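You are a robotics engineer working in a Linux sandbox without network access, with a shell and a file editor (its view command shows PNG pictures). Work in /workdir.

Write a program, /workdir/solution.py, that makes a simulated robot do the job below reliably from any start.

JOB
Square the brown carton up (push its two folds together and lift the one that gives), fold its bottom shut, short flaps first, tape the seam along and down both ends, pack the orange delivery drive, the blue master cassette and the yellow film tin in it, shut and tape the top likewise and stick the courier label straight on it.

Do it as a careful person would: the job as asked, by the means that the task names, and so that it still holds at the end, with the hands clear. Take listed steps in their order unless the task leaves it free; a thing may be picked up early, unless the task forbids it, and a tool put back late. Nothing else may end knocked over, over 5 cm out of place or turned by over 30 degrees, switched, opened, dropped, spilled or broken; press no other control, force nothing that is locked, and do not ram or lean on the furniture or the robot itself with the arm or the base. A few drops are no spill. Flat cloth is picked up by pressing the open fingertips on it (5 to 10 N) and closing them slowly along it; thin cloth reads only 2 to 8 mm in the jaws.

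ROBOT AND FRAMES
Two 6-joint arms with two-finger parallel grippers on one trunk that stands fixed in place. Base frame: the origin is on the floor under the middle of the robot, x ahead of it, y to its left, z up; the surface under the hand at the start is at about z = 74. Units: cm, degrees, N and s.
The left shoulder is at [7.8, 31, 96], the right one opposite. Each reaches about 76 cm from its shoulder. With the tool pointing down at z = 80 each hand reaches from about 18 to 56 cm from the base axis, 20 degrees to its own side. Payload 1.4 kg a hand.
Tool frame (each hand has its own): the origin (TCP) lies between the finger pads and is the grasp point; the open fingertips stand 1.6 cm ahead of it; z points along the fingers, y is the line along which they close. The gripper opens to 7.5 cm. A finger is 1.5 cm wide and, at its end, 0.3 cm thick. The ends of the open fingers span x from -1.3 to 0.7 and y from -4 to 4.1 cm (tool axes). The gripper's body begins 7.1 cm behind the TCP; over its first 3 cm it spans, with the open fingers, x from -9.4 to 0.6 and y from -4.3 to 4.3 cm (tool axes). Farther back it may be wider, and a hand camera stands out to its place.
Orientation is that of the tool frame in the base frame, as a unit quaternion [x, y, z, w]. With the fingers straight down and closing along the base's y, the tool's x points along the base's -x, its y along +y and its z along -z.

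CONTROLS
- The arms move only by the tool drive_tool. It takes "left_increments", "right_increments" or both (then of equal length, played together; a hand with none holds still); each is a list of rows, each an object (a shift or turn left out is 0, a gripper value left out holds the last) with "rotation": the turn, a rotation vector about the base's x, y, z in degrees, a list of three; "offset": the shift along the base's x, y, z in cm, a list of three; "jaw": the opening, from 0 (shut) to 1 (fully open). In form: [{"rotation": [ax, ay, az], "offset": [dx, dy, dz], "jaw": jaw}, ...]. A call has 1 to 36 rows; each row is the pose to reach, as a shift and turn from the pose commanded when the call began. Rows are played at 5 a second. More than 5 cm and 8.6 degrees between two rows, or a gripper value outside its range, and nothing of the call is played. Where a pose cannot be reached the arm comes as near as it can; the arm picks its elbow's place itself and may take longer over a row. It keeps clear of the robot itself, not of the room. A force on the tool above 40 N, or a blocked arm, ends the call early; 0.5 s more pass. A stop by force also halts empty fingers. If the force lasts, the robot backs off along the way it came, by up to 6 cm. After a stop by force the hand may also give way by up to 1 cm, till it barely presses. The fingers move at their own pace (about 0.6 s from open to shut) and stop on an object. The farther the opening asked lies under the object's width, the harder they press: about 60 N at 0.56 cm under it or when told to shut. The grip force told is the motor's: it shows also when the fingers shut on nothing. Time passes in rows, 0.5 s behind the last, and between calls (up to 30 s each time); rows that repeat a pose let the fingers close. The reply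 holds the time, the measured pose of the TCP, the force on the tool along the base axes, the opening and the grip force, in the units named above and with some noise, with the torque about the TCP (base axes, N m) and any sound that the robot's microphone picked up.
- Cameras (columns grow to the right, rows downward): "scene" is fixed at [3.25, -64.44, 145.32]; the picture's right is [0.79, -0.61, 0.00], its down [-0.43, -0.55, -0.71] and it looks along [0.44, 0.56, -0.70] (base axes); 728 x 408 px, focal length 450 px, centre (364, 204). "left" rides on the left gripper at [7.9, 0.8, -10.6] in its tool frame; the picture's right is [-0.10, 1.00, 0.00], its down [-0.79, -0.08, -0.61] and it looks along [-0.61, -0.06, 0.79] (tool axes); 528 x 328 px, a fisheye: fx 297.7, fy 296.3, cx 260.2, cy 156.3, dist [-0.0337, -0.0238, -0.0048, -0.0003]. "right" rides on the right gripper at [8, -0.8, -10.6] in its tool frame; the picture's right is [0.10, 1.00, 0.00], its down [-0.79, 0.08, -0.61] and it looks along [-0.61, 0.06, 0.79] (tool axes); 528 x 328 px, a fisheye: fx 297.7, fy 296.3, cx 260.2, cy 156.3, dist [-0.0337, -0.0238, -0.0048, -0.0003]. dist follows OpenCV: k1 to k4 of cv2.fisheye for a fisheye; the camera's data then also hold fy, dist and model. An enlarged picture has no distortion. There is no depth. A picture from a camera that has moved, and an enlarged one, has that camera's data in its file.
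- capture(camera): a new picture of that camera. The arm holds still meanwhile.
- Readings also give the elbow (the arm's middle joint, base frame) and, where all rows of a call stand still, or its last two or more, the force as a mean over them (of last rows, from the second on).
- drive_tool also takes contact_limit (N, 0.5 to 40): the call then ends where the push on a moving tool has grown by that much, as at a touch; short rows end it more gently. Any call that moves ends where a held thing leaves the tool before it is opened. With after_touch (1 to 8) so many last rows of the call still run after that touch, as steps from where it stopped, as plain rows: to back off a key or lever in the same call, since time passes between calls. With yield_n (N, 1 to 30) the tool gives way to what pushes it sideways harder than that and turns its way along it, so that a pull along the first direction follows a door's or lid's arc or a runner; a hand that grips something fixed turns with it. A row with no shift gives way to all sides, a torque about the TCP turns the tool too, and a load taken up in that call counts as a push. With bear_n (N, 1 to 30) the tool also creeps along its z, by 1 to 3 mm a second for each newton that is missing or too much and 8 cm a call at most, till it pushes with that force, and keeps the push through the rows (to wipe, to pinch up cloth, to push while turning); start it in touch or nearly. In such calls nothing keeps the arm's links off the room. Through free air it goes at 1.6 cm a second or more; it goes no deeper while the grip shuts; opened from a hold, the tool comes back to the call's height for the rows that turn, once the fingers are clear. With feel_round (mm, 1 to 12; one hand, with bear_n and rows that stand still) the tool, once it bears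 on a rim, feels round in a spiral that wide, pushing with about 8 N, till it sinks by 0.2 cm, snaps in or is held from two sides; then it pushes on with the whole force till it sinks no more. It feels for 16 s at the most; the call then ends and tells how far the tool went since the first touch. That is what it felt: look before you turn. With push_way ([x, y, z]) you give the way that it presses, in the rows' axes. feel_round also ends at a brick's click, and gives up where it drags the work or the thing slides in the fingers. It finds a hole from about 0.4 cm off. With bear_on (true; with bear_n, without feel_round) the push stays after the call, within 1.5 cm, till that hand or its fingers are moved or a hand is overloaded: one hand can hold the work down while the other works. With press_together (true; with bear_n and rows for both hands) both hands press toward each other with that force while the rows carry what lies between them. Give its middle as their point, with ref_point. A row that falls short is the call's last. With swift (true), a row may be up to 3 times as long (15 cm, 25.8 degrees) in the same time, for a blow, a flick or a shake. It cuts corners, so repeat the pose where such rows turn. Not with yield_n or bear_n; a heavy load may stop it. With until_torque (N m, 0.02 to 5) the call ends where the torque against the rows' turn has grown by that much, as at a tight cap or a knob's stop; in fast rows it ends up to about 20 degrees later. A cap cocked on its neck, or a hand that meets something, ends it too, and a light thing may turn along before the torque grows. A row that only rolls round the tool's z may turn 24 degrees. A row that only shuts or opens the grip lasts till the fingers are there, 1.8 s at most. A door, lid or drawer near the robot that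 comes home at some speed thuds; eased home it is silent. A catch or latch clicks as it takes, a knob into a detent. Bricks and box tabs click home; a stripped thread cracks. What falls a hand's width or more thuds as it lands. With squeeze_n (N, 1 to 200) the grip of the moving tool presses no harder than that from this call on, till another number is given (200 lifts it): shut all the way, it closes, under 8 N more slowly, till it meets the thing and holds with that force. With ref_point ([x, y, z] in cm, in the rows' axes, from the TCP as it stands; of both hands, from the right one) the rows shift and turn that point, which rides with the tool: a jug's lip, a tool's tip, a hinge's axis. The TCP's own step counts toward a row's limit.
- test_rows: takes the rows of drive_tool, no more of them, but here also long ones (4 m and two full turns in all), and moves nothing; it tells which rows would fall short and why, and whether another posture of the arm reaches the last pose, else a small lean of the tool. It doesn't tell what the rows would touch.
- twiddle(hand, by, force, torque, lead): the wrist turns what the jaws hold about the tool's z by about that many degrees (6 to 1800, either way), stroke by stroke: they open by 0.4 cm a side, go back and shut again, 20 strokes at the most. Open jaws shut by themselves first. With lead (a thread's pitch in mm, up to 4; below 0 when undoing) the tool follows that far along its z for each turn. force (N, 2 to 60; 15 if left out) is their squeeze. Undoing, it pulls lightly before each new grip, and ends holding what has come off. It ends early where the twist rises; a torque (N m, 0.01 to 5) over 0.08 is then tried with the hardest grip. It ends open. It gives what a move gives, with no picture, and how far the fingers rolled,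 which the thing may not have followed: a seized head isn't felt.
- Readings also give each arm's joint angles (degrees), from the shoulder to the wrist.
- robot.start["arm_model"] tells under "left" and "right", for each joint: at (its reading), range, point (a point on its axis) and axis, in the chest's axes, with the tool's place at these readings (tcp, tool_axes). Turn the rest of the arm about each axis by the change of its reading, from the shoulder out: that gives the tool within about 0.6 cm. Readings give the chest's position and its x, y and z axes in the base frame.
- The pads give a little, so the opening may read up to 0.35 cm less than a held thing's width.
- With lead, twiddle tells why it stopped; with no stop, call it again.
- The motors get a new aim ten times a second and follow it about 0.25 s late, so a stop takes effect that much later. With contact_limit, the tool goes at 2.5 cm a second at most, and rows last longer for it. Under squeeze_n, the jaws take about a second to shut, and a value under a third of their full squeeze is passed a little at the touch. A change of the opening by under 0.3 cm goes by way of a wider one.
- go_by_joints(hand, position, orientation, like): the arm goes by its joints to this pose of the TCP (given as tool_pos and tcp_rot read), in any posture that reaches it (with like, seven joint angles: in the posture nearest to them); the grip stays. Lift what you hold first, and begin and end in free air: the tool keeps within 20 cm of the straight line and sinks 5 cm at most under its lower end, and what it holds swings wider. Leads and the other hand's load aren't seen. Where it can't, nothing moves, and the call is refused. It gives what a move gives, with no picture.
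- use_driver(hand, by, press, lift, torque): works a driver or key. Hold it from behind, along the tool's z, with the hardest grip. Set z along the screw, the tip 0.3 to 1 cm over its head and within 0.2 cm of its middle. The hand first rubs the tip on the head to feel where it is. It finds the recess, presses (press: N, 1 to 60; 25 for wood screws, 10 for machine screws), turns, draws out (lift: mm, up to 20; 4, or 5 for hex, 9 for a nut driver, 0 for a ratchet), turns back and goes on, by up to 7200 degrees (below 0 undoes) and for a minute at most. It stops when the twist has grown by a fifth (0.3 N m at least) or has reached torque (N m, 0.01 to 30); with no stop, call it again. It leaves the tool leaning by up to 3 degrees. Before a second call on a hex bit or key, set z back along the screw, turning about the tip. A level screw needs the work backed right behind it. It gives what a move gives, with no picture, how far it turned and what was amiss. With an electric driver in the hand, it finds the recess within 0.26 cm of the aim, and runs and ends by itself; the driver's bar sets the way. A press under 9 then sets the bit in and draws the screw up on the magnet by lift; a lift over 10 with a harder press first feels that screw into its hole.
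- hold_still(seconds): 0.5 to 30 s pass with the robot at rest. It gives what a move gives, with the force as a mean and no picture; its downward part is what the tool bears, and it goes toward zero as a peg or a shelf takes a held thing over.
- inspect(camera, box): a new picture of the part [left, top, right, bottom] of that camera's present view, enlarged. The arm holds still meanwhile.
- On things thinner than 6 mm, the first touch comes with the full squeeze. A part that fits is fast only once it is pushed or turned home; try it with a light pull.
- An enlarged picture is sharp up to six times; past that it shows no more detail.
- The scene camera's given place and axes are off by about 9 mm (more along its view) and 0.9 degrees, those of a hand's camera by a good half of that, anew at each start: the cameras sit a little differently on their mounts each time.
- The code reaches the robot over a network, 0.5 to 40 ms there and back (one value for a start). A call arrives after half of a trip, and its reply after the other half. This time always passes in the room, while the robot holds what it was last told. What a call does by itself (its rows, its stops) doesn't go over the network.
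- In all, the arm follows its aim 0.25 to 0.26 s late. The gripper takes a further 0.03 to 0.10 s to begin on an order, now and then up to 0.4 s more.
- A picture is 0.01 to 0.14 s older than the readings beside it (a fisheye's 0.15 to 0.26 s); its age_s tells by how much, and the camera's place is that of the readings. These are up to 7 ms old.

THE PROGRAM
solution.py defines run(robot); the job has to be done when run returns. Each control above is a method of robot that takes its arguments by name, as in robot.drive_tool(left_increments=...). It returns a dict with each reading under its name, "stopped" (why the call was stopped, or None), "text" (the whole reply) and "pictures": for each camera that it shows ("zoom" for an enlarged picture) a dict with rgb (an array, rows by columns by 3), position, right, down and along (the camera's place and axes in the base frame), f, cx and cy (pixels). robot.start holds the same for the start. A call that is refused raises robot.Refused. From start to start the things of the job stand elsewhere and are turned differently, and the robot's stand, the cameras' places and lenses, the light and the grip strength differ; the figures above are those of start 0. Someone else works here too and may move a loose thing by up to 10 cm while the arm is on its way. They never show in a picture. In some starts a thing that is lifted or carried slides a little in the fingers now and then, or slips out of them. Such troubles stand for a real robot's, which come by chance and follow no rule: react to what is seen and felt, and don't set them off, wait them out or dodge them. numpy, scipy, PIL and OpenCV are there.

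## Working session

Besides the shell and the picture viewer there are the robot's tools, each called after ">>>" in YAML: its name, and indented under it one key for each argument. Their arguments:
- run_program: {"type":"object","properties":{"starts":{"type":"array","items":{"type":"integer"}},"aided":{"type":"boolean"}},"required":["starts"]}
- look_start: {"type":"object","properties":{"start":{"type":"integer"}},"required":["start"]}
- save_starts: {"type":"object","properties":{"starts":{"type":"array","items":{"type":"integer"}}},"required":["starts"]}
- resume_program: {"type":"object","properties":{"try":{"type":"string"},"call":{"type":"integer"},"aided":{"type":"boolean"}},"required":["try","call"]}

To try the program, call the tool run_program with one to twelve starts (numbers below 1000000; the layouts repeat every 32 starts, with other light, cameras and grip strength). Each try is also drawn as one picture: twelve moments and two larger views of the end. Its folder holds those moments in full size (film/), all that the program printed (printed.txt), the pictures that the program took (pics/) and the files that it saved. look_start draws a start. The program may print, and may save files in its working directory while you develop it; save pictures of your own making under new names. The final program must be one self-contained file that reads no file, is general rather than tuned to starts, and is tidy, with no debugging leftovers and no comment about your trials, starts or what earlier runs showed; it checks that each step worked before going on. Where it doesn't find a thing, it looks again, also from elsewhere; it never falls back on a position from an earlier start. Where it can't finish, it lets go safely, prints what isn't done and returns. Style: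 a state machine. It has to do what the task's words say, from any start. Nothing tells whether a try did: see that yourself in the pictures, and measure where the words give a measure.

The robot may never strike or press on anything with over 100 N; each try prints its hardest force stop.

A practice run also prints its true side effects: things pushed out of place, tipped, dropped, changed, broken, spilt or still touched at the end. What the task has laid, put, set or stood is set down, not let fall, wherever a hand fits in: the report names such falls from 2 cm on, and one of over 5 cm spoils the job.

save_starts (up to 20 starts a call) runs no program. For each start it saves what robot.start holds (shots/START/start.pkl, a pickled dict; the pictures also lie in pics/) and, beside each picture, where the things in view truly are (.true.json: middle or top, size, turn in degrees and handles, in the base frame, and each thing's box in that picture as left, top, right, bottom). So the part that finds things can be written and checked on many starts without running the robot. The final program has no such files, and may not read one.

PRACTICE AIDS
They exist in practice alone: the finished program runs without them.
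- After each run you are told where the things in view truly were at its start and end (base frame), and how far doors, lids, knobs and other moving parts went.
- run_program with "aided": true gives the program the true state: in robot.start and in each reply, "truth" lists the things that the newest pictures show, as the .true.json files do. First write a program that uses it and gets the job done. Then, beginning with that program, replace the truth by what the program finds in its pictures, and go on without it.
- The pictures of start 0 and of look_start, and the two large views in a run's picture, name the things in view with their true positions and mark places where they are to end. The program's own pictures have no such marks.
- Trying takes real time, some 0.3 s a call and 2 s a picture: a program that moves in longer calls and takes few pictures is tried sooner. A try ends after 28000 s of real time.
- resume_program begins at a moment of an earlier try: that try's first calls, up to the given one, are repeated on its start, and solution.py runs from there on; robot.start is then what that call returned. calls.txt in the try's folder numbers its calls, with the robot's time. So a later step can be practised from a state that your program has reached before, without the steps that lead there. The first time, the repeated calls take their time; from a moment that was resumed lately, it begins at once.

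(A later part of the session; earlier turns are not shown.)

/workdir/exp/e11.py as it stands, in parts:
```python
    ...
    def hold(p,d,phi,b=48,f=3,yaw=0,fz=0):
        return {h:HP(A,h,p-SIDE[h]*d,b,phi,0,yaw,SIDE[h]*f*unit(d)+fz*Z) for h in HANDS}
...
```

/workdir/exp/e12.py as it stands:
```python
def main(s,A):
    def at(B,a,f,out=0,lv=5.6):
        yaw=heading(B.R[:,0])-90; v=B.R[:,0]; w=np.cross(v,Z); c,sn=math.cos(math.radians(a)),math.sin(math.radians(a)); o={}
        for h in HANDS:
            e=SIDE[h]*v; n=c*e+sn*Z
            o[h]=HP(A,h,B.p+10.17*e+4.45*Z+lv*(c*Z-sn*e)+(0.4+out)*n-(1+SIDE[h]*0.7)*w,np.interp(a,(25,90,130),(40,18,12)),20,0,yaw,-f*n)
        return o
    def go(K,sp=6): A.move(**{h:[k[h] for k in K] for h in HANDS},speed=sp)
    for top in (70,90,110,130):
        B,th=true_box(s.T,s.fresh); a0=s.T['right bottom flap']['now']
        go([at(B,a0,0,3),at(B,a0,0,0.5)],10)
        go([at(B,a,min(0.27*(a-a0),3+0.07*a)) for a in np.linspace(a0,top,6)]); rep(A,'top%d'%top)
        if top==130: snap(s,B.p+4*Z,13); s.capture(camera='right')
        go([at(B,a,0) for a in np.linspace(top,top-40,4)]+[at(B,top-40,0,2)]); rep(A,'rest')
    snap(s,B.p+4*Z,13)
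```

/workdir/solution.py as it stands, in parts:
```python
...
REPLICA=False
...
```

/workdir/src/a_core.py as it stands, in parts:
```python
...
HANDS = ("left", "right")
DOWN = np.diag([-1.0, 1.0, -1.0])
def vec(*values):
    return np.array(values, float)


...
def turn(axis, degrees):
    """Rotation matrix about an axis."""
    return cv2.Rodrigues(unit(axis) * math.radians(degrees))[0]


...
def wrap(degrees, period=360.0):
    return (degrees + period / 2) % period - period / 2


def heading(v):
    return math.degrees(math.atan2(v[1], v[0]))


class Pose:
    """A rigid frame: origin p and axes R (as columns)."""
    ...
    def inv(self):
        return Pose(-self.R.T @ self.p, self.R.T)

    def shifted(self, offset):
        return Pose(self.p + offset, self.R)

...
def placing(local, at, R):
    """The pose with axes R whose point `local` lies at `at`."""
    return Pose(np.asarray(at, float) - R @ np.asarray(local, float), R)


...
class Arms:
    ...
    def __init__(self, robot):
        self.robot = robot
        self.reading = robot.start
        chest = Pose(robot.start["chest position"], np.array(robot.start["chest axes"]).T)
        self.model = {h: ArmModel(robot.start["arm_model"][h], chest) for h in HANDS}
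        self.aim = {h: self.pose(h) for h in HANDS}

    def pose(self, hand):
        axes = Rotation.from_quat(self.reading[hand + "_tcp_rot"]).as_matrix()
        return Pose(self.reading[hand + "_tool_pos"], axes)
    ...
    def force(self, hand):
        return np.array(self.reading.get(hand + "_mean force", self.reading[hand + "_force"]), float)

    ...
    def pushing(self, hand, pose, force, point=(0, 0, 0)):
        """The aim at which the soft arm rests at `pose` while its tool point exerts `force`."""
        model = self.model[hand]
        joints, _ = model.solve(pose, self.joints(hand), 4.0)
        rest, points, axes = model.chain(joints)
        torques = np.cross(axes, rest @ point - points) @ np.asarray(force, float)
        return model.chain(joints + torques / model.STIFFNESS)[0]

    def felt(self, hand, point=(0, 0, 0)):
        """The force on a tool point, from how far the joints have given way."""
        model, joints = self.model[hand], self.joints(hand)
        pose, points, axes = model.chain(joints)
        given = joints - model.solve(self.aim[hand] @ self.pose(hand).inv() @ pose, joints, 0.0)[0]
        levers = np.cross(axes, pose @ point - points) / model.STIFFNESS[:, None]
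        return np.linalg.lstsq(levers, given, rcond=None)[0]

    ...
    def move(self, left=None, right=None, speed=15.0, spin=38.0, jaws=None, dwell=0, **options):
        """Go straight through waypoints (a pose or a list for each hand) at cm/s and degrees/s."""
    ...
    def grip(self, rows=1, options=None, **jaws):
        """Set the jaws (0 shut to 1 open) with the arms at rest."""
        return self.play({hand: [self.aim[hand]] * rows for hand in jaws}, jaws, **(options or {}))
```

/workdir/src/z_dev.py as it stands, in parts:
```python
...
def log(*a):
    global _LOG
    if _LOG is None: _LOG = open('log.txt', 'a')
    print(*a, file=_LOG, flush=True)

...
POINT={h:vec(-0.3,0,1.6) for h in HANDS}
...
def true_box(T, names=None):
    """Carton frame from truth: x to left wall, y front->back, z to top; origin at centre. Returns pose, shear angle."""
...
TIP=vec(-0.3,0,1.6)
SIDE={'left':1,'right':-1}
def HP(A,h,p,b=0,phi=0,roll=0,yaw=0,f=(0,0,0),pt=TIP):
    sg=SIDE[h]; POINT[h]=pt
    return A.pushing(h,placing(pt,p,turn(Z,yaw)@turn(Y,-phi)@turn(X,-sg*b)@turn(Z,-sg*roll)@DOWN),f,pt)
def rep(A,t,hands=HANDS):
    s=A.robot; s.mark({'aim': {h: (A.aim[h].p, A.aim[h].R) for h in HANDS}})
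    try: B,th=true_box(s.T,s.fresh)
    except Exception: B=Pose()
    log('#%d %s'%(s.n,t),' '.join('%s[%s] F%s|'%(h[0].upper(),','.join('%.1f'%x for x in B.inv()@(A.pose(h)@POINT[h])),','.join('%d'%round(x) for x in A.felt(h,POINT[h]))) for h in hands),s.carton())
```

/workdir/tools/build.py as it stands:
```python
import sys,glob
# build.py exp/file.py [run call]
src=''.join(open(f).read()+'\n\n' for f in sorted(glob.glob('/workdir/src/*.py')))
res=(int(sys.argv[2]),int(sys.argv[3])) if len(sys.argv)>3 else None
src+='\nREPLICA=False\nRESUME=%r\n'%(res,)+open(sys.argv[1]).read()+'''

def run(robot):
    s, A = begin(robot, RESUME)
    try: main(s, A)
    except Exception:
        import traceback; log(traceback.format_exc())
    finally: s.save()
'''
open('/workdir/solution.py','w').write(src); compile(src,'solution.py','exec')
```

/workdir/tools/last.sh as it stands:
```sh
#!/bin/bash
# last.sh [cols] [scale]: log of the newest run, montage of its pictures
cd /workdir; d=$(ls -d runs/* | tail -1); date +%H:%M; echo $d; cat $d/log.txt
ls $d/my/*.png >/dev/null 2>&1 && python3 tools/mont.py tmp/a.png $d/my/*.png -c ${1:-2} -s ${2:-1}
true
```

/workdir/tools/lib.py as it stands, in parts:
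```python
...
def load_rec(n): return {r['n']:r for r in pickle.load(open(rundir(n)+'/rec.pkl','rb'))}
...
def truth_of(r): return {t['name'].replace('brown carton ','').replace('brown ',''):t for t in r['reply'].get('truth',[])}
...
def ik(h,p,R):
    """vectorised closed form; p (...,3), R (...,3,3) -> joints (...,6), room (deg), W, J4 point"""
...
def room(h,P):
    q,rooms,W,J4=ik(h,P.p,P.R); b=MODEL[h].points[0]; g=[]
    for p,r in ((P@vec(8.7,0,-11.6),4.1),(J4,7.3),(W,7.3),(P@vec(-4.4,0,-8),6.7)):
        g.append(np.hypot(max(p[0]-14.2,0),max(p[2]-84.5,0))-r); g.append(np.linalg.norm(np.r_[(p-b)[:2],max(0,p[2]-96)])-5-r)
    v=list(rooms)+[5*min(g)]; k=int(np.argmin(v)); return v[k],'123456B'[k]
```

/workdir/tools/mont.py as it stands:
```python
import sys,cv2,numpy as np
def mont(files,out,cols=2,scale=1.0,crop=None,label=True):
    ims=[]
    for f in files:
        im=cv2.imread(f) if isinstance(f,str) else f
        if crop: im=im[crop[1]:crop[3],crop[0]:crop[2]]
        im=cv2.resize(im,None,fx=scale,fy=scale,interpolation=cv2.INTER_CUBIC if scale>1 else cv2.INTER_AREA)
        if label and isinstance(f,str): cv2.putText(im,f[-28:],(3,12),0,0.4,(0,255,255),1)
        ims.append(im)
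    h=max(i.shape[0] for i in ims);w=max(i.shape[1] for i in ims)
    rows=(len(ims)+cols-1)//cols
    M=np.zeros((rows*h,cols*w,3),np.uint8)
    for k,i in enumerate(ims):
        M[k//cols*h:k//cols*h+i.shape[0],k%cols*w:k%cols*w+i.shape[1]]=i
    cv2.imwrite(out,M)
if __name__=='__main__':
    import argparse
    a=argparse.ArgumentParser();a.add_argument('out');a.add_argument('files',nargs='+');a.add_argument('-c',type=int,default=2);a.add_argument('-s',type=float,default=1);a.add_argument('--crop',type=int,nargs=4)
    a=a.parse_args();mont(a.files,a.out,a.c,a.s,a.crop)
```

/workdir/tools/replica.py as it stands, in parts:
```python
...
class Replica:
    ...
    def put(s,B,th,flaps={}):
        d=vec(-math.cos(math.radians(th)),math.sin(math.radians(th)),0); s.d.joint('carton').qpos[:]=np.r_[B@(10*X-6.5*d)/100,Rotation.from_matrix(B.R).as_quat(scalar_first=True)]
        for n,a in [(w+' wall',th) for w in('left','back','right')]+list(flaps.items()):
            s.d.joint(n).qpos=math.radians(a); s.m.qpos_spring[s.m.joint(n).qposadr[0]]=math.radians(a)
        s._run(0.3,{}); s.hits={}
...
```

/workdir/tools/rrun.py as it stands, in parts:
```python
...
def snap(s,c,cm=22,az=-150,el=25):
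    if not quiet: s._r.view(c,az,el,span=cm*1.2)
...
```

View /workdir/tmp/a.png

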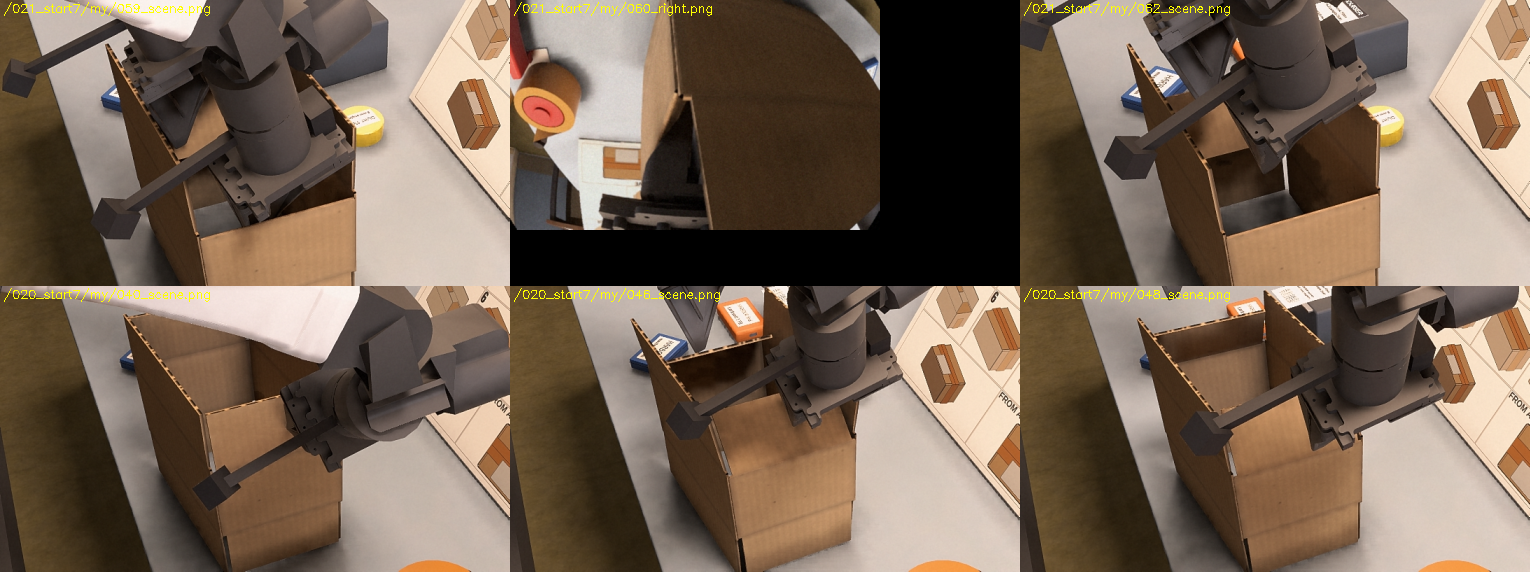

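```bash
cd /workdir
cat > exp/e13.py <<'EOF'
def main(s,A):
    if REPLICA:
        A.move(left=HP(A,'left',(40,10,99),20,15),right=HP(A,'right',(40,-25,99),20,15)); s._r.put(Pose((40.8,-8.7,85.5),turn(Z,96)@turn(X,180)),87,{'left bottom flap':110,'right bottom flap':110}); A.grip(left=0,right=0)
    B,th=true_box(s.T,s.fresh); yaw=heading(B.R[:,0]); c=B.p.copy(); c[2]=95.3
    A.move(left=[A.aim['left'].shifted(vec(0,5,4)),HP(A,'left',(42,18,97),30,15)],right=[A.aim['right'].shifted(4*Z)])
    def pinch(c,yaw,dz=0): return Pose(c+turn(Z,yaw)@vec(0,-6.67,dz),turn(Z,yaw)@DOWN)
    A.move(right=pinch(c,yaw,4),jaws={'right':0.5}); A.move(right=pinch(c,yaw),speed=6); A.grip(right=0); rep(A,'pinch',['right'])
    c=vec(44,-14,95.5)
    A.move(right=pinch(c,0),spin=30); rep(A,'turned',['right']); A.grip(right=0.4); A.move(right=pinch(c,0,4)); rep(A,'off',['right'])
    B,th=true_box(s.T,s.fresh)
    def at(a,f,out=0,lv=5.4):
        yaw=wrap(heading(B.R[:,0]),180); w=turn(Z,yaw)@X; v=turn(Z,yaw)@Y; c,sn=math.cos(math.radians(a)),math.sin(math.radians(a)); o={}
        for h in HANDS:
            e=SIDE[h]*v; n=c*e+sn*Z
            o[h]=HP(A,h,B.p+6.67*e+4.8*Z+lv*(c*Z-sn*e)+(0.4+out)*n,np.interp(a,(0,90),(48,28)),15,0,yaw,-f*n)
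        return o
    def go(K,sp=6,**k): A.move(**{h:[k[h] for k in K] for h in HANDS},speed=sp,**k)
    go([at(0,0,4,8)],12,jaws={'right':0}); go([at(0,0,3),at(0,0,0.5)],8)
    for a in (10,30,50,70,85,95):
        go([at(a,min(5,0.3*a))],4); rep(A,'a%d'%a)
    snap(s,B.p+4*Z,13)
    A.move(right=[at(a,0)['right'] for a in (90,70,50,30)],speed=6); rep(A,'right off'); snap(s,B.p+4*Z,13)
EOF
python3 tools/rrun.py exp/e13.py 7; python3 tools/build.py exp/e13.py 21 56
```

```text
== 7 mu 1.15 tor 0.004 fr 1.15 crease 1.02 mass 0.07 mut 0.475
#6 pinch R[0.7,6.5,-8.2] F-1,1,2| box 41.2,-8.8,85.8 y6 r-0 p177 th90 bot 51/50/0/2 top 0/0/3/0
  #7 stopped: force stop right
#7 turned R[0.4,6.6,-7.8] F0,0,0| box 40.9,-8.4,85.9 y-14 r-0 p175 th90 bot 48/49/0/0
#9 off R[-8.8,7.4,-12.3] F0,-1,-1| box 41.1,-10.0,85.4 y-22 r-0 p-180 th84 bot 48/49/-3/-3
#12 a10 L[-0.8,-6.7,-10.5] F-4,1,2| R[0.9,6.8,-9.7] F2,-2,0| box 41.5,-10.3,85.4 y-27 r-0 p-180 th90 bot 48/49/3/3 top 0/0/0/1
#13 a30 L[-0.8,-6.7,-10.5] F-8,4,6| R[0.9,6.8,-9.7] F7,-5,3| box 42.4,-10.7,85.4 y-27 r0 p-180 th90 bot 48/49/3/3 top 0/0/-9/10
#14 a50 L[-0.8,-6.7,-10.4] F-9,4,10| R[0.9,6.8,-9.6] F8,-6,7| box 43.4,-11.2,85.1 y-26 r-0 p180 th90 bot 48/49/3/3 top 0/0/-20/20
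#15 a70 L[-0.8,-6.7,-10.2] F-11,6,16| R[0.8,6.9,-9.5] F8,-7,12| box 43.4,-11.2,85.1 y-26 r-0 p-180 th90 bot 48/49/3/3 top 0/0/-20/20
#16 a85 L[-0.8,-7.1,-4.7] F-5,2,7| R[1.3,7.1,-8.4] F7,-6,13| box 43.4,-10.9,85.3 y-25 r-0 p180 th90 bot 48/49/0/3 top 0/0/-13/13
#17 a95 L[-0.6,-7.1,-3.3] F-5,2,7| R[1.5,7.1,-7.4] F6,-4,13| box 42.7,-10.5,85.4 y-24 r-0 p180 th90 bot 48/50/0/3 top 0/0/-7/7
  #18 HIT front bottom flap|left_body 4.9
#18 right off L[-0.5,-7.2,-3.1] F-4,1,5| R[1.6,6.9,-7.3] F5,-2,-2| box 43.2,-11.2,86.2 y-28 r0 p171 th90 bot 48/50/3/3 top 0/0/-24/9
```

>>> resume_program:
  try: "021_start7"
  call: 56
  aided: true

```text
start 7: the program ran to its end; ended at 102 s after 18 calls; force stops 0; side effects: cc carton front bottom is still touched; picture: runs/022_start7/film.png
truly, at the start (base frame, cm): brown carton middle [38.5, -2.8, 74.2], turned -79.0 degrees; orange delivery drive middle [51.6, 28.0, 75.0], turned -88.0 degrees; brown carton inside top [34.4, -3.6, 80.8], turned -79.0 degrees; blue master cassette middle [37.4, 24.3, 74.8], turned -139.0 degrees; yellow film tin middle [60.0, 6.1, 75.0], turned -176.0 degrees; courier label middle [59.3, 22.2, 81.5], turned -86.0 degrees; brown carton front bottom flap middle [30.5, -4.3, 74.2], turned to 0.0 degrees (shut 90.0, open 0.0); brown carton back bottom flap middle [32.9, -17.1, 75.0], turned to 0.0 degrees (shut 90.0, open 0.0); brown carton left bottom flap middle [30.2, -0.8, 74.8], turned to 0.0 degrees (shut 90.0, open 0.0); brown carton back wall middle [40.9, -15.5, 75.0], turned to 178.0 degrees (shut 90.0, open 0.0); brown carton left wall middle [37.8, 0.7, 74.8], turned to 2.0 degrees (shut 90.0, open 0.0); brown carton right bottom flap middle [34.0, -20.4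, 74.4], turned to -0.0 degrees (shut 90.0, open 0.0); brown carton right wall middle [41.6, -19.0, 74.4], turned to 2.0 degrees (shut 90.0, open 0.0); brown carton front top flap middle [46.5, -1.2, 74.2], turned to 0.0 degrees (shut 90.0, open 0.0); brown carton left top flap middle [45.4, 2.1, 74.8], turned to 0.0 degrees (shut 90.0, open 0.0); brown carton back top flap middle [48.9, -14.0, 75.0], turned to 0.0 degrees (shut 90.0, open 0.0)
truly, at the end (base frame, cm): brown carton middle [44.7, -7.1, 85.4], turned -178.0 degrees; orange delivery drive middle [51.6, 28.0, 75.0], turned -88.0 degrees; brown carton inside top [44.9, -13.7, 89.6], turned -178.0 degrees; blue master cassette middle [37.4, 24.3, 74.8], turned -139.0 degrees; yellow film tin middle [60.0, 6.1, 75.0], turned -176.0 degrees; courier label middle [59.3, 22.2, 81.5], turned -86.0 degrees; brown carton front bottom flap middle [44.8, -10.4, 90.2], turned to 90.6 degrees (shut 90.0, open 0.0); brown carton back bottom flap middle [44.4, -18.1, 92.5], turned to 45.9 degrees (shut 90.0, open 0.0); brown carton right bottom flap middle [37.7, -14.1, 89.4], turned to 97.1 degrees (shut 90.0, open 0.0); brown carton left bottom flap middle [51.5, -13.4, 89.4], turned to 97.0 degrees (shut 90.0, open 0.0); brown carton back wall middle [44.5, -20.4, 85.4], turned to 93.0 degrees (shut 90.0, open 0.0); brown carton right wall middle [34.4, -14.1, 85.4], turned to 87.0 degrees (shut 90.0, open 0.0); brown carton left wall middle [54.8, -13.5, 85.4], turned to 87.0 degrees (shut 90.0, open 0.0); brown carton front top flap middle [44.7, -7.1, 77.3], turned to 0.1 degrees (shut 90.0, open 0.0); brown carton back top flap middle [44.5, -20.4, 77.3], turned to 0.8 degrees (shut 90.0, open 0.0); brown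 carton right top flap middle [34.4, -14.0, 77.7], turned to -0.0 degrees (shut 90.0, open 0.0)
truly, parts that move: brown carton front bottom flap turns from 90 (shut) to 0 (open) degrees: 0 at the start, -2.3 to 90.6 on the way, 90.6 at the end; brown carton back bottom flap turns from 90 (shut) to 0 (open) degrees: 0 at the start, -2.5 to 90.6 on the way, 45.9 at the end; brown carton left bottom flap turns from 90 (shut) to 0 (open) degrees: 0 at the start, 0 to 157 on the way, 97 at the end; brown carton back wall turns from 90 (shut) to 0 (open) degrees: 178 at the start, 93 to 178 on the way, 93 at the end; brown carton left wall turns from 90 (shut) to 0 (open) degrees: 2 at the start, 2 to 87 on the way, 87 at the end; brown carton right bottom flap turns from 90 (shut) to 0 (open) degrees: -0 at the start, -0 to 143.8 on the way, 97.1 at the end; brown carton right wall turns from 90 (shut) to 0 (open) degrees: 2 at the start, 2 to 87 on the way, 87 at the end; brown carton front top flap turns from 90 (shut) to 0 (open) degrees: 0 at the start, 0 to 5 on the way, 0.1 at the end
```

```bash
cd /workdir && tools/last.sh 2 0.9
```

```text
04:18
runs/022_start7
#60 pinch R[0.4,6.6,-8.6] F0,0,1| box 41.1,-8.9,85.4 y8 r-0 p180 th87 bot 100/100/-1/3
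#61 turned R[-0.5,6.4,-8.1] F0,0,0| box 44.6,-14.0,85.8 y-88 r-2 p-179 th87 bot 97/97/-1/0
#63 off R[-0.3,6.8,-12.4] F0,0,0| box 44.5,-13.9,85.4 y-88 r-0 p-180 th87 bot 97/97/-1/0
#66 a10 L[-0.2,-5.8,-10.5] F0,2,1| R[-0.1,6.2,-10.2] F0,-2,0| box 44.6,-13.7,85.4 y-88 r-0 p-180 th87 bot 97/97/6/6
#67 a30 L[-0.3,-4.6,-10.3] F-1,7,5| R[0.0,4.9,-10.0] F0,-6,4| box 44.6,-13.7,85.4 y-88 r-0 p-180 th87 bot 97/97/18/19
#68 a50 L[-0.3,-2.8,-9.2] F-1,5,6| R[0.1,3.0,-9.0] F0,-4,6| box 44.6,-13.7,85.4 y-88 r-0 p-180 th87 bot 97/97/43/42
#69 a70 L[-0.3,-1.8,-7.8] F-1,2,7| R[0.1,1.8,-7.5] F0,-1,6| box 44.6,-13.7,85.4 y-88 r-0 p-180 th87 bot 97/97/64/66
#70 a85 L[-0.3,-1.3,-6.2] F-1,2,7| R[0.2,1.4,-6.3] F0,-1,7| box 44.6,-13.7,85.4 y-88 r-0 p-180 th87 bot 97/97/85/80
#71 a95 L[-0.3,-1.3,-5.8] F-1,1,8| R[0.3,1.3,-5.5] F0,0,7| box 44.6,-13.8,85.4 y-88 r-0 p180 th87 bot 97/97/90/90
#73 right off L[-0.3,-1.3,-5.8] F-1,1,8| R[-0.1,4.4,-9.7] F1,0,0| box 44.6,-13.8,85.4 y-88 r-0 p-180 th87 bot 97/97/90/45
```

View /workdir/tmp/a.png

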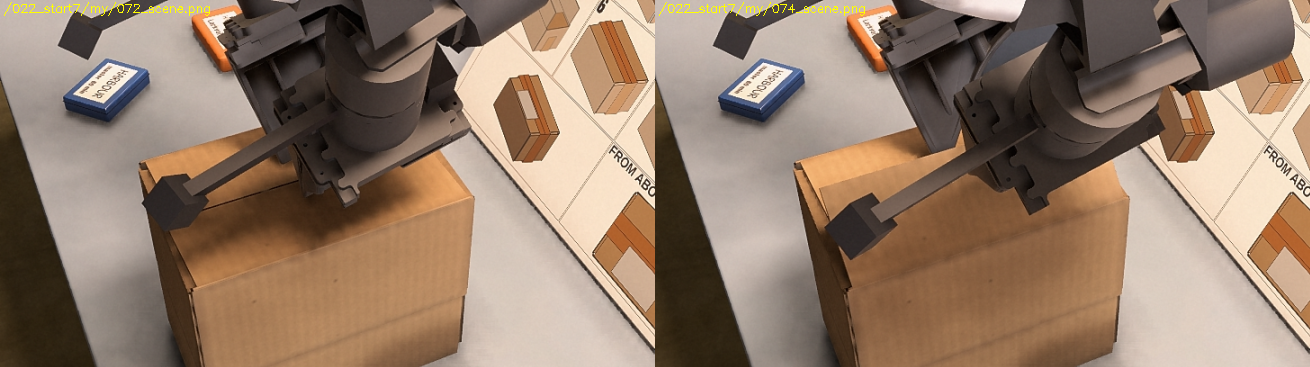

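```bash
cd /workdir
python3 - <<'EOF'
import re
f='/workdir/src/a_core.py'; s=open(f).read()
s=s.replace("""        self.aim = {h: self.pose(h) for h in HANDS}

    def pose""","""        self.aim = {h: self.pose(h) for h in HANDS}
        self.load = {h: (0.0, np.zeros(3)) for h in HANDS}  # weight carried, and where in the tool

    def pose""")
s=s.replace("""        torques = np.cross(axes, rest @ point - points) @ np.asarray(force, float)
""","""        weight, centre = self.load[hand]
        torques = np.cross(axes, rest @ point - points) @ np.asarray(force, float)
        torques += np.cross(axes, rest @ centre - points) @ (weight * Z)
""")
s=s.replace("""        levers = np.cross(axes, pose @ point - points) / model.STIFFNESS[:, None]
""","""        weight, centre = self.load[hand]
        given += np.cross(axes, pose @ centre - points) @ (weight * Z) / model.STIFFNESS
        levers = np.cross(axes, pose @ point - points) / model.STIFFNESS[:, None]
""")
open(f,'w').write(s)
EOF
cat > exp/gun.py <<'EOF'
ROLLER=vec(14.1,-5,0)
def gun_setup(s,A,beta=32):
    global G,hold,pt,B,d,top
    G=Pose((48.7,-35.6,76.9),turn(Z,4)); hold=Pose((-6.3,-1.7,0.0),turn(Y,-beta)@DOWN); pt=hold.inv()@ROLLER
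    B,th=true_box(s.T,s.fresh); d=-(turn(Z,wrap(heading(B.R[:,0]),180))@X); top=B.p+4.98*Z
def GP(A,u,z,a,f=(0,0),side=0):
    ca,sa=math.cos(math.radians(a)),math.sin(math.radians(a)); gx=-Z*ca-d*sa; gy=-d*ca+Z*sa; POINT['right']=pt
    return A.pushing('right',placing(ROLLER,top+u*d+z*Z+side*np.cross(d,Z),np.array([gx,gy,np.cross(gx,gy)]).T)@hold,f[0]*d+f[1]*Z,pt)
def grep(A,t):
    s=A.robot; rep(A,t); g=s.T.get('red tape gun'); E=A.pose('right')@hold.inv()
    if 'red tape gun' in s.fresh:
        e0=g['centre']-E.p; e1=g['handles'][0]-E@vec(-9.35,-1.75,0); r=E@ROLLER+e0+(e0-e1)*1.5-top
        log('     roller u%.1f side%.1f z%.1f'%(r@d,r@np.cross(d,Z),g.get('foot_top_z',[0])[0]+1.25-top[2]),'F',np.round(A.force('right')),[k for k in s.T if 'tape' in k and 'gun' not in k])
def LP(A,u,z,f,b=0,phi=35,yaw=0): return HP(A,'left',top+u*d+z*Z,b,phi,0,yaw,-f*Z)
EOF
cat exp/gun.py - > exp/e14.py <<'EOF'
def main(s,A):
    gun_setup(s,A)
    A.move(left=A.aim['left'].shifted(vec(0,3,8)),right=A.aim['right'].shifted(vec(0,-8,3)))
    A.move(left=LP(A,5,6,0,0,10),right=(G@hold).shifted(15*Z),jaws={'left':0.9,'right':0.6})
    A.move(left=LP(A,5,2.2,8,0,10),speed=5); rep(A,'press')
    A.move(left=LP(A,5,1.2,12,0,10),speed=3,jaws={'left':0.4}); rep(A,'press')
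    A.move(left=LP(A,5,-0.3,18,0,10),speed=3); rep(A,'press'); snap(s,top,15)
    A.move(right=G@hold,speed=8); A.grip(right=0); A.load['right']=(4.7,hold.inv()@vec(1.5,0,0))
    A.move(right=[A.pushing('right',(G@hold).shifted(z*Z),(0,0,0)) for z in(1,18)],speed=10); grep(A,'up')
    A.move(right=[GP(A,-15,0,20,side=-14),GP(A,-15,-4.5,8)]); grep(A,'before'); snap(s,top+5*Z,22)
    for u,f in ((-12.5,0),(-11.6,2),(-11.6,5)):
        A.move(right=GP(A,u,-4.5,8,(f,0)),speed=4); grep(A,'f%d'%f)
    snap(s,top-10*d,9)
    A.move(right=GP(A,-11.6,-1,8,(5,0)),speed=3); grep(A,'up'); snap(s,top-10*d,9)
EOF
python3 tools/build.py exp/e14.py 22 73
```

```text
(no output)
```

>>> resume_program:
  try: "022_start7"
  call: 73
  aided: true

```text
start 7: the program ran to its end; ended at 127 s after 17 calls; force stops 0; side effects: cc carton back bottom is still touched; cc gun is still touched; cc carton front bottom is still touched; picture: runs/023_start7/film.png
truly, at the start (base frame, cm): brown carton middle [38.5, -2.8, 74.2], turned -79.0 degrees; orange delivery drive middle [51.6, 28.0, 75.0], turned -88.0 degrees; brown carton inside top [34.4, -3.6, 80.8], turned -79.0 degrees; blue master cassette middle [37.4, 24.3, 74.8], turned -139.0 degrees; yellow film tin middle [60.0, 6.1, 75.0], turned -176.0 degrees; courier label middle [59.3, 22.2, 81.5], turned -86.0 degrees; brown carton front bottom flap middle [30.5, -4.3, 74.2], turned to 0.0 degrees (shut 90.0, open 0.0); brown carton back bottom flap middle [32.9, -17.1, 75.0], turned to 0.0 degrees (shut 90.0, open 0.0); brown carton left bottom flap middle [30.2, -0.8, 74.8], turned to 0.0 degrees (shut 90.0, open 0.0); brown carton back wall middle [40.9, -15.5, 75.0], turned to 178.0 degrees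 (shut 90.0, open 0.0); brown carton left wall middle [37.8, 0.7, 74.8], turned to 2.0 degrees (shut 90.0, open 0.0); brown carton right bottom flap middle [34.0, -20.4, 74.4], turned to -0.0 degrees (shut 90.0, open 0.0); brown carton right wall middle [41.6, -19.0, 74.4], turned to 2.0 degrees (shut 90.0, open 0.0); brown carton front top flap middle [46.5, -1.2, 74.2], turned to 0.0 degrees (shut 90.0, open 0.0); brown carton left top flap middle [45.4, 2.1, 74.8], turned to 0.0 degrees (shut 90.0, open 0.0); brown carton back top flap middle [48.9, -14.0, 75.0], turned to 0.0 degrees (shut 90.0, open 0.0)
truly, at the end (base frame, cm): brown carton middle [43.9, -5.0, 85.4], turned -179.0 degrees; orange delivery drive middle [51.6, 28.0, 75.0], turned -88.0 degrees; brown carton inside top [43.9, -11.7, 89.6], turned -179.0 degrees; blue master cassette middle [37.4, 24.3, 74.8], turned -139.0 degrees; yellow film tin middle [60.0, 6.1, 75.0], turned -176.0 degrees; courier label middle [59.3, 22.2, 81.5], turned -86.0 degrees; brown carton right bottom flap middle [36.8, -11.9, 89.9], turned to 89.2 degrees (shut 90.0, open 0.0); brown carton back bottom flap middle [43.3, -15.2, 91.0], turned to 76.2 degrees (shut 90.0, open 0.0); brown carton front bottom flap middle [43.9, -8.3, 90.8], turned to 79.8 degrees (shut 90.0, open 0.0); red tape gun middle [58.8, -13.7, 103.5], turned -3.0 degrees; brown carton right wall middle [33.4, -11.8, 85.4], turned to 87.1 degrees (shut 90.0, open 0.0); brown carton back wall middle [43.4, -18.4, 85.4], turned to 92.9 degrees (shut 90.0, open 0.0); brown carton left bottom flap middle [50.5, -11.5, 89.9], turned to 89.4 degrees (shut 90.0, open 0.0); brown carton right top flap middle [33.4, -11.8, 77.6], turned to -0.0 degrees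 (shut 90.0, open 0.0); brown carton left wall middle [53.8, -11.6, 85.4], turned to 87.1 degrees (shut 90.0, open 0.0); brown carton back top flap middle [43.4, -18.3, 77.3], turned to 2.1 degrees (shut 90.0, open 0.0)
truly, parts that move: brown carton front bottom flap turns from 90 (shut) to 0 (open) degrees: 0 at the start, -1.4 to 90.6 on the way, 79.8 at the end; brown carton back bottom flap turns from 90 (shut) to 0 (open) degrees: 0 at the start, -1.4 to 90.6 on the way, 76.2 at the end; brown carton left bottom flap turns from 90 (shut) to 0 (open) degrees: 0 at the start, 0 to 103.3 on the way, 89.4 at the end; brown carton back wall turns from 90 (shut) to 0 (open) degrees: 178 at the start, 92.9 to 178 on the way, 92.9 at the end; brown carton left wall turns from 90 (shut) to 0 (open) degrees: 2 at the start, 2 to 87.1 on the way, 87.1 at the end; brown carton right bottom flap turns from 90 (shut) to 0 (open) degrees: -0 at the start, -0 to 102.8 on the way, 89.2 at the end; brown carton right wall turns from 90 (shut) to 0 (open) degrees: 2 at the start, 2 to 87.1 on the way, 87.1 at the end; brown carton front top flap turns from 90 (shut) to 0 (open) degrees: 0 at the start, 0 to 1.8 on the way, 0.4 at the end
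```

```bash
cd /workdir && tools/last.sh 2 0.9
```

```text
04:21
runs/023_start7
#76 press L[-4.1,1.7,-6.9] F0,0,7| R[-0.7,25.5,-5.2] F0,0,-1| box 43.6,-12.2,85.4 y-88 r-0 p-180 th87 bot 96/97/84/58 top 0/0/1/0
#77 press L[-4.3,2.5,-6.4] F-1,0,12| R[-0.3,26.2,-5.2] F0,0,-1| box 43.6,-11.5,85.4 y-89 r-0 p-180 th87 bot 89/92/78/75 top 0/0/1/0
#78 press L[-4.5,2.5,-5.8] F-1,1,20| R[-0.3,26.1,-5.2] F0,0,-1| box 43.6,-11.6,85.4 y-89 r-0 p-180 th87 bot 89/89/79/75 top 0/0/0/1
#82 up L[-4.5,2.4,-5.9] F-1,1,21| R[-0.0,26.1,-8.6] F0,0,0| box 43.6,-11.6,85.4 y-89 r-0 p-180 th87 bot 89/89/79/76 top 0/0/0/1
     roller u-17.8 side-25.7 z2.4 F [-1. -1. -5.] []
#83 before L[-4.4,2.4,-5.8] F-1,0,20| R[18.3,0.6,-1.8] F1,0,2| box 43.6,-11.7,85.4 y-89 r-0 p-180 th87 bot 89/89/79/76 top 0/0/0/1
     roller u-14.4 side0.1 z-6.7 F [-5.  0. -5.] []
#85 f0 L[-4.5,2.5,-5.9] F-1,0,21| R[15.0,0.9,0.8] F1,2,-3| box 43.6,-11.7,85.4 y-89 r-0 p180 th87 bot 89/89/79/76 top 0/0/0/2
     roller u-13.0 side-0.1 z-6.9 F [ 2.  0. -5.] []
#86 f2 L[-4.5,2.5,-5.9] F-1,0,20| R[12.4,0.7,-0.6] F1,1,0| box 43.6,-11.7,85.4 y-89 r-0 p180 th87 bot 89/89/79/76 top 0/0/0/2
     roller u-11.2 side-0.0 z-4.7 F [ 0.  0. -4.] []
#87 f5 L[-4.5,2.5,-5.9] F-1,0,20| R[11.6,0.5,-0.9] F3,0,1| box 43.6,-11.7,85.4 y-89 r-0 p180 th87 bot 89/89/79/76 top 0/0/0/2
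     roller u-10.5 side-0.1 z-4.6 F [10. -1. -2.] []
#89 up L[-4.5,2.5,-5.9] F-1,0,21| R[11.8,0.2,-4.2] F3,0,0| box 43.6,-11.7,85.4 y-89 r-0 p180 th87 bot 89/89/79/76 top 0/0/0/2
     roller u-10.6 side0.2 z-1.5 F [ 1.  1. -6.] []
```

View /workdir/tmp/a.png

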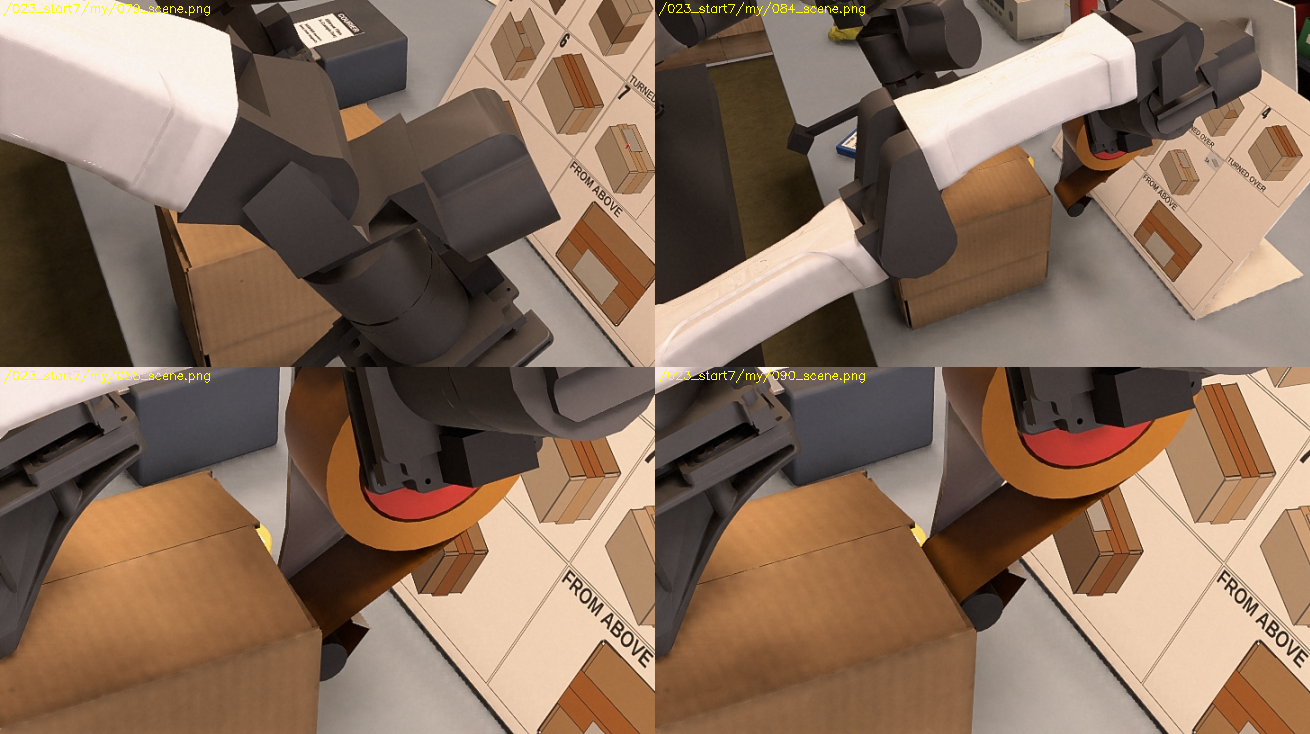

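```bash
cd /workdir && ls runs/023_start7/film; python3 -c "
import cv2;print(cv2.imread('runs/023_start7/film.png').shape)
import glob;print(cv2.imread(sorted(glob.glob('runs/023_start7/film/*'))[0]).shape)"; cat > tmp/an.py <<'EOF'
exec(open('/workdir/tools/lib.py').read())
rec=load_rec(23)
for n in range(70,91):
    r=rec[n]; T=truth_of(r); print(n,r['name'],r['reply'].get('t'),[T.get(w+' bottom flap',{}).get('now') for w in('left','right','front','back')],r['reply'].get('left_tool_pos'),r['reply'].get('left_width'))
EOF
python3 tmp/an.py; python3 tools/mont.py tmp/a.png $(ls runs/023_start7/film/* | sed -n '1,6p') -c 3 -s 0.7
```

```text
00_72s.png
01_78s.png
02_83s.png
03_83s.png
04_89s.png
05_94s.png
06_100s.png
07_107s.png
08_113s.png
09_113s.png
10_122s.png
11_127s.png
(1000, 1280, 3)
(400, 640, 3)
70 drive_tool 98.7 [97.1, 97.2, 85.3, 80.8] [43.6, -11.65, 92.84] 0.0
71 drive_tool 99.7 [97.0, 97.2, 90.6, 90.6] [43.63, -11.7, 92.43] 0.0
72 inspect None [97.0, 97.2, 90.6, 90.6] None None
73 drive_tool 101.7 [97.0, 97.1, 90.6, 45.9] [43.61, -11.71, 92.43] 0.0
74 drive_tool 102.9 [96.9, 97.1, 49.2, 45.8] [42.45, -7.72, 96.0] 0.0
75 drive_tool 104.6 [96.9, 97.1, 49.2, 45.8] [38.94, -13.93, 98.11] 6.81
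76 drive_tool 106.8 [96.9, 97.0, 84.9, 58.2] [38.77, -13.79, 93.72] 6.81
77 drive_tool 108.5 [89.3, 92.4, 78.7, 75.0] [38.59, -13.85, 93.17] 3.06
78 drive_tool 110.6 [89.3, 89.2, 79.6, 75.9] [38.42, -13.87, 92.64] 3.06
79 inspect None [89.3, 89.2, 79.6, 75.9] None None
80 drive_tool 113.3 [89.3, 89.2, 79.6, 76.0] [38.43, -13.86, 92.68] 3.06
81 drive_tool 114.2 [89.3, 89.2, 79.6, 76.0] [38.43, -13.86, 92.68] 3.06
82 drive_tool 117.0 [89.4, 89.2, 79.6, 76.0] [38.43, -13.87, 92.68] 3.06
83 drive_tool 121.9 [89.4, 89.2, 79.7, 76.1] [38.44, -13.87, 92.63] 3.06
84 inspect None [89.4, 89.2, 79.7, 76.1] None None
85 drive_tool 123.1 [89.4, 89.2, 79.8, 76.1] [38.42, -13.91, 92.67] 3.06
86 drive_tool 124.1 [89.4, 89.2, 79.8, 76.2] [38.42, -13.92, 92.67] 3.06
87 drive_tool 125.0 [89.4, 89.2, 79.8, 76.2] [38.41, -13.92, 92.67] 3.03
88 inspect None [89.4, 89.2, 79.8, 76.2] None None
89 drive_tool 127.0 [89.4, 89.2, 79.8, 76.2] [38.41, -13.92, 92.68] 3.03
90 inspect None [89.4, 89.2, 79.8, 76.2] None None
```

View /workdir/tmp/a.png

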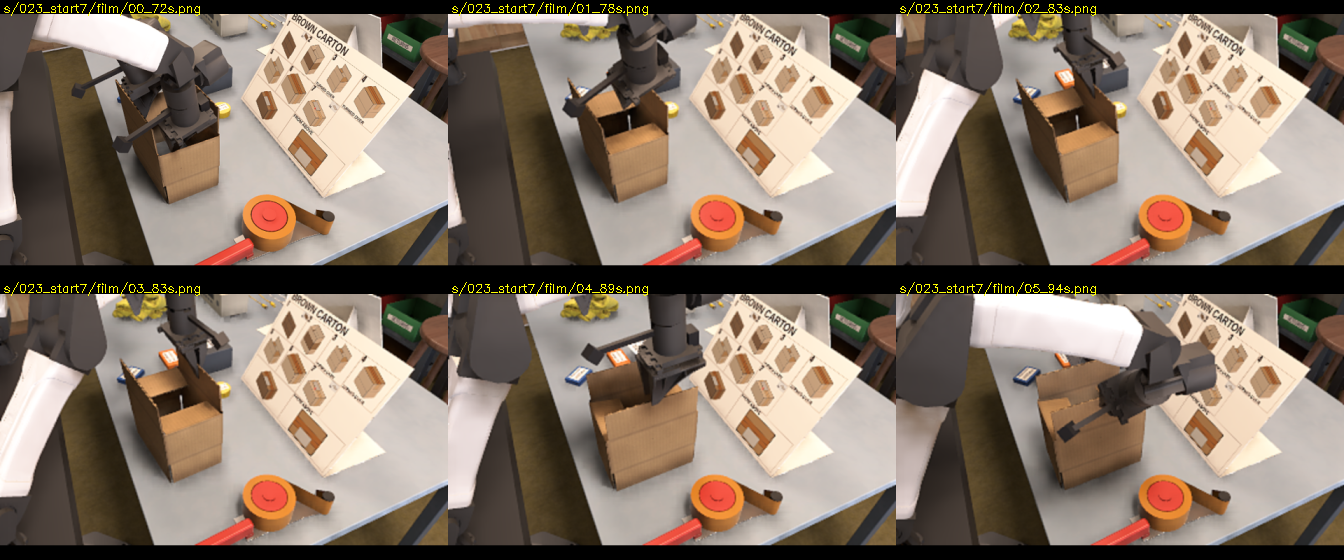

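```bash
cd /workdir && cat exp/gun.py - > exp/e15.py <<'EOF'
def main(s,A):
    gun_setup(s,A); v=np.cross(d,Z); r=A.pose('right')@TIP
    A.move(left=A.aim['left'].shifted(vec(0,3,8)),right=HP(A,'right',r,52,10,f=-8*Z))
    A.move(left=LP(A,5,6.5,0,0,25).shifted(1.8*v),jaws={'left':0.5})
    A.move(left=[LP(A,5,4,0,0,25).shifted(1.5*v),LP(A,5,2.5,5,0,25).shifted(0.4*v),LP(A,5,0.6,8,0,25),LP(A,5,0.6,18,0,25)],speed=4); rep(A,'press')
    A.move(right=A.aim['right'].shifted(vec(0,-8,6))); rep(A,'right off'); s.capture(camera='left')
    A.move(right=(G@hold).shifted(15*Z),jaws={'right':0.6})
    A.move(right=G@hold,speed=8); A.grip(right=0); A.load['right']=(4.7,hold.inv()@vec(1.5,0,0))
    A.move(right=[A.pushing('right',(G@hold).shifted(z*Z),(0,0,0)) for z in(1,18)],speed=10); grep(A,'up')
    A.move(right=[GP(A,-15,0,20,side=-14),GP(A,-14,-4.5,12)]); grep(A,'before')
    for u,f in ((-11.6,2),(-11.6,7)):
        A.move(right=GP(A,u,-4.5,10,(f,0)),speed=4); grep(A,'f%d'%f)
    A.move(right=GP(A,-11.6,-0.5,10,(7,0)),speed=3); grep(A,'up')
    A.move(right=[GP(A,-11.2,0.9,12,(4,-3)),GP(A,-10,1.25,15,(2,-10))],speed=3); grep(A,'over')
    A.move(right=GP(A,-7,1.25,15,(1,-16)),speed=3); grep(A,'top'); snap(s,top-10*d,9)
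    A.move(right=GP(A,-4,1.25,15,(1,-16)),speed=3); grep(A,'top'); snap(s,top-10*d,9); s.capture(camera='left')
EOF
python3 tools/build.py exp/e15.py 22 71
```

```text
(no output)
```

>>> resume_program:
  try: "022_start7"
  call: 71
  aided: true

```text
start 7: the program ran to its end; ended at 132 s after 19 calls; force stops 0; side effects: cc carton back bottom is still touched; cc carton front bottom is still touched; cc gun is still touched; picture: runs/024_start7/film.png
truly, at the start (base frame, cm): brown carton middle [38.5, -2.8, 74.2], turned -79.0 degrees; orange delivery drive middle [51.6, 28.0, 75.0], turned -88.0 degrees; brown carton inside top [34.4, -3.6, 80.8], turned -79.0 degrees; blue master cassette middle [37.4, 24.3, 74.8], turned -139.0 degrees; yellow film tin middle [60.0, 6.1, 75.0], turned -176.0 degrees; courier label middle [59.3, 22.2, 81.5], turned -86.0 degrees; brown carton front bottom flap middle [30.5, -4.3, 74.2], turned to 0.0 degrees (shut 90.0, open 0.0); brown carton back bottom flap middle [32.9, -17.1, 75.0], turned to 0.0 degrees (shut 90.0, open 0.0); brown carton left bottom flap middle [30.2, -0.8, 74.8], turned to 0.0 degrees (shut 90.0, open 0.0); brown carton back wall middle [40.9, -15.5, 75.0], turned to 178.0 degrees (shut 90.0, open 0.0); brown carton left wall middle [37.8, 0.7, 74.8], turned to 2.0 degrees (shut 90.0, open 0.0); brown carton right bottom flap middle [34.0, -20.4, 74.4], turned to -0.0 degrees (shut 90.0, open 0.0); brown carton right wall middle [41.6, -19.0, 74.4], turned to 2.0 degrees (shut 90.0, open 0.0); brown carton front top flap middle [46.5, -1.2, 74.2], turned to 0.0 degrees (shut 90.0, open 0.0); brown carton left top flap middle [45.4, 2.1, 74.8], turned to 0.0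 degrees (shut 90.0, open 0.0); brown carton back top flap middle [48.9, -14.0, 75.0], turned to 0.0 degrees (shut 90.0, open 0.0)
truly, at the end (base frame, cm): brown carton middle [44.2, -8.0, 85.4], turned 175.0 degrees; orange delivery drive middle [51.6, 28.0, 75.0], turned -88.0 degrees; brown carton inside top [43.7, -14.7, 89.6], turned 175.0 degrees; blue master cassette middle [37.4, 24.3, 74.8], turned -139.0 degrees; yellow film tin middle [60.0, 6.1, 75.0], turned -176.0 degrees; courier label middle [59.3, 22.2, 81.5], turned -86.0 degrees; brown carton right bottom flap middle [36.5, -14.3, 89.8], turned to 90.0 degrees (shut 90.0, open 0.0); brown carton front bottom flap middle [43.9, -11.4, 90.2], turned to 90.4 degrees (shut 90.0, open 0.0); brown carton back bottom flap middle [42.8, -18.0, 90.2], turned to 90.4 degrees (shut 90.0, open 0.0); brown carton right wall middle [33.2, -13.9, 85.4], turned to 87.4 degrees (shut 90.0, open 0.0); red tape gun middle [54.8, -17.8, 100.7], turned -35.0 degrees; brown carton back wall middle [42.6, -21.3, 85.4], turned to 92.7 degrees (shut 90.0, open 0.0); brown carton left bottom flap middle [50.2, -15.1, 89.8], turned to 90.1 degrees (shut 90.0, open 0.0); brown carton right top flap middle [33.2, -13.8, 77.6], turned to -0.0 degrees (shut 90.0, open 0.0); brown carton front top flap middle [44.2, -8.1, 77.3], turned to 0.1 degrees (shut 90.0, open 0.0); brown carton left wall middle [53.5, -15.5, 85.4], turned to 87.4 degrees (shut 90.0, open 0.0)
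truly, parts that move: brown carton front bottom flap turns from 90 (shut) to 0 (open) degrees: 0 at the start, -1.4 to 90.6 on the way, 90.4 at the end; brown carton back bottom flap turns from 90 (shut) to 0 (open) degrees: 0 at the start, -1.4 to 90.6 on the way, 90.4 at the end; brown carton left bottom flap turns from 90 (shut) to 0 (open) degrees: 0 at the start, 0 to 103.3 on the way, 90.1 at the end; brown carton back wall turns from 90 (shut) to 0 (open) degrees: 178 at the start, 92.7 to 178 on the way, 92.7 at the end; brown carton left wall turns from 90 (shut) to 0 (open) degrees: 2 at the start, 2 to 87.4 on the way, 87.4 at the end; brown carton right bottom flap turns from 90 (shut) to 0 (open) degrees: -0 at the start, -0 to 102.8 on the way, 90 at the end; brown carton right wall turns from 90 (shut) to 0 (open) degrees: 2 at the start, 2 to 87.4 on the way, 87.4 at the end; brown carton front top flap turns from 90 (shut) to 0 (open) degrees: 0 at the start, 0 to 1.4 on the way, 0.1 at the end
```

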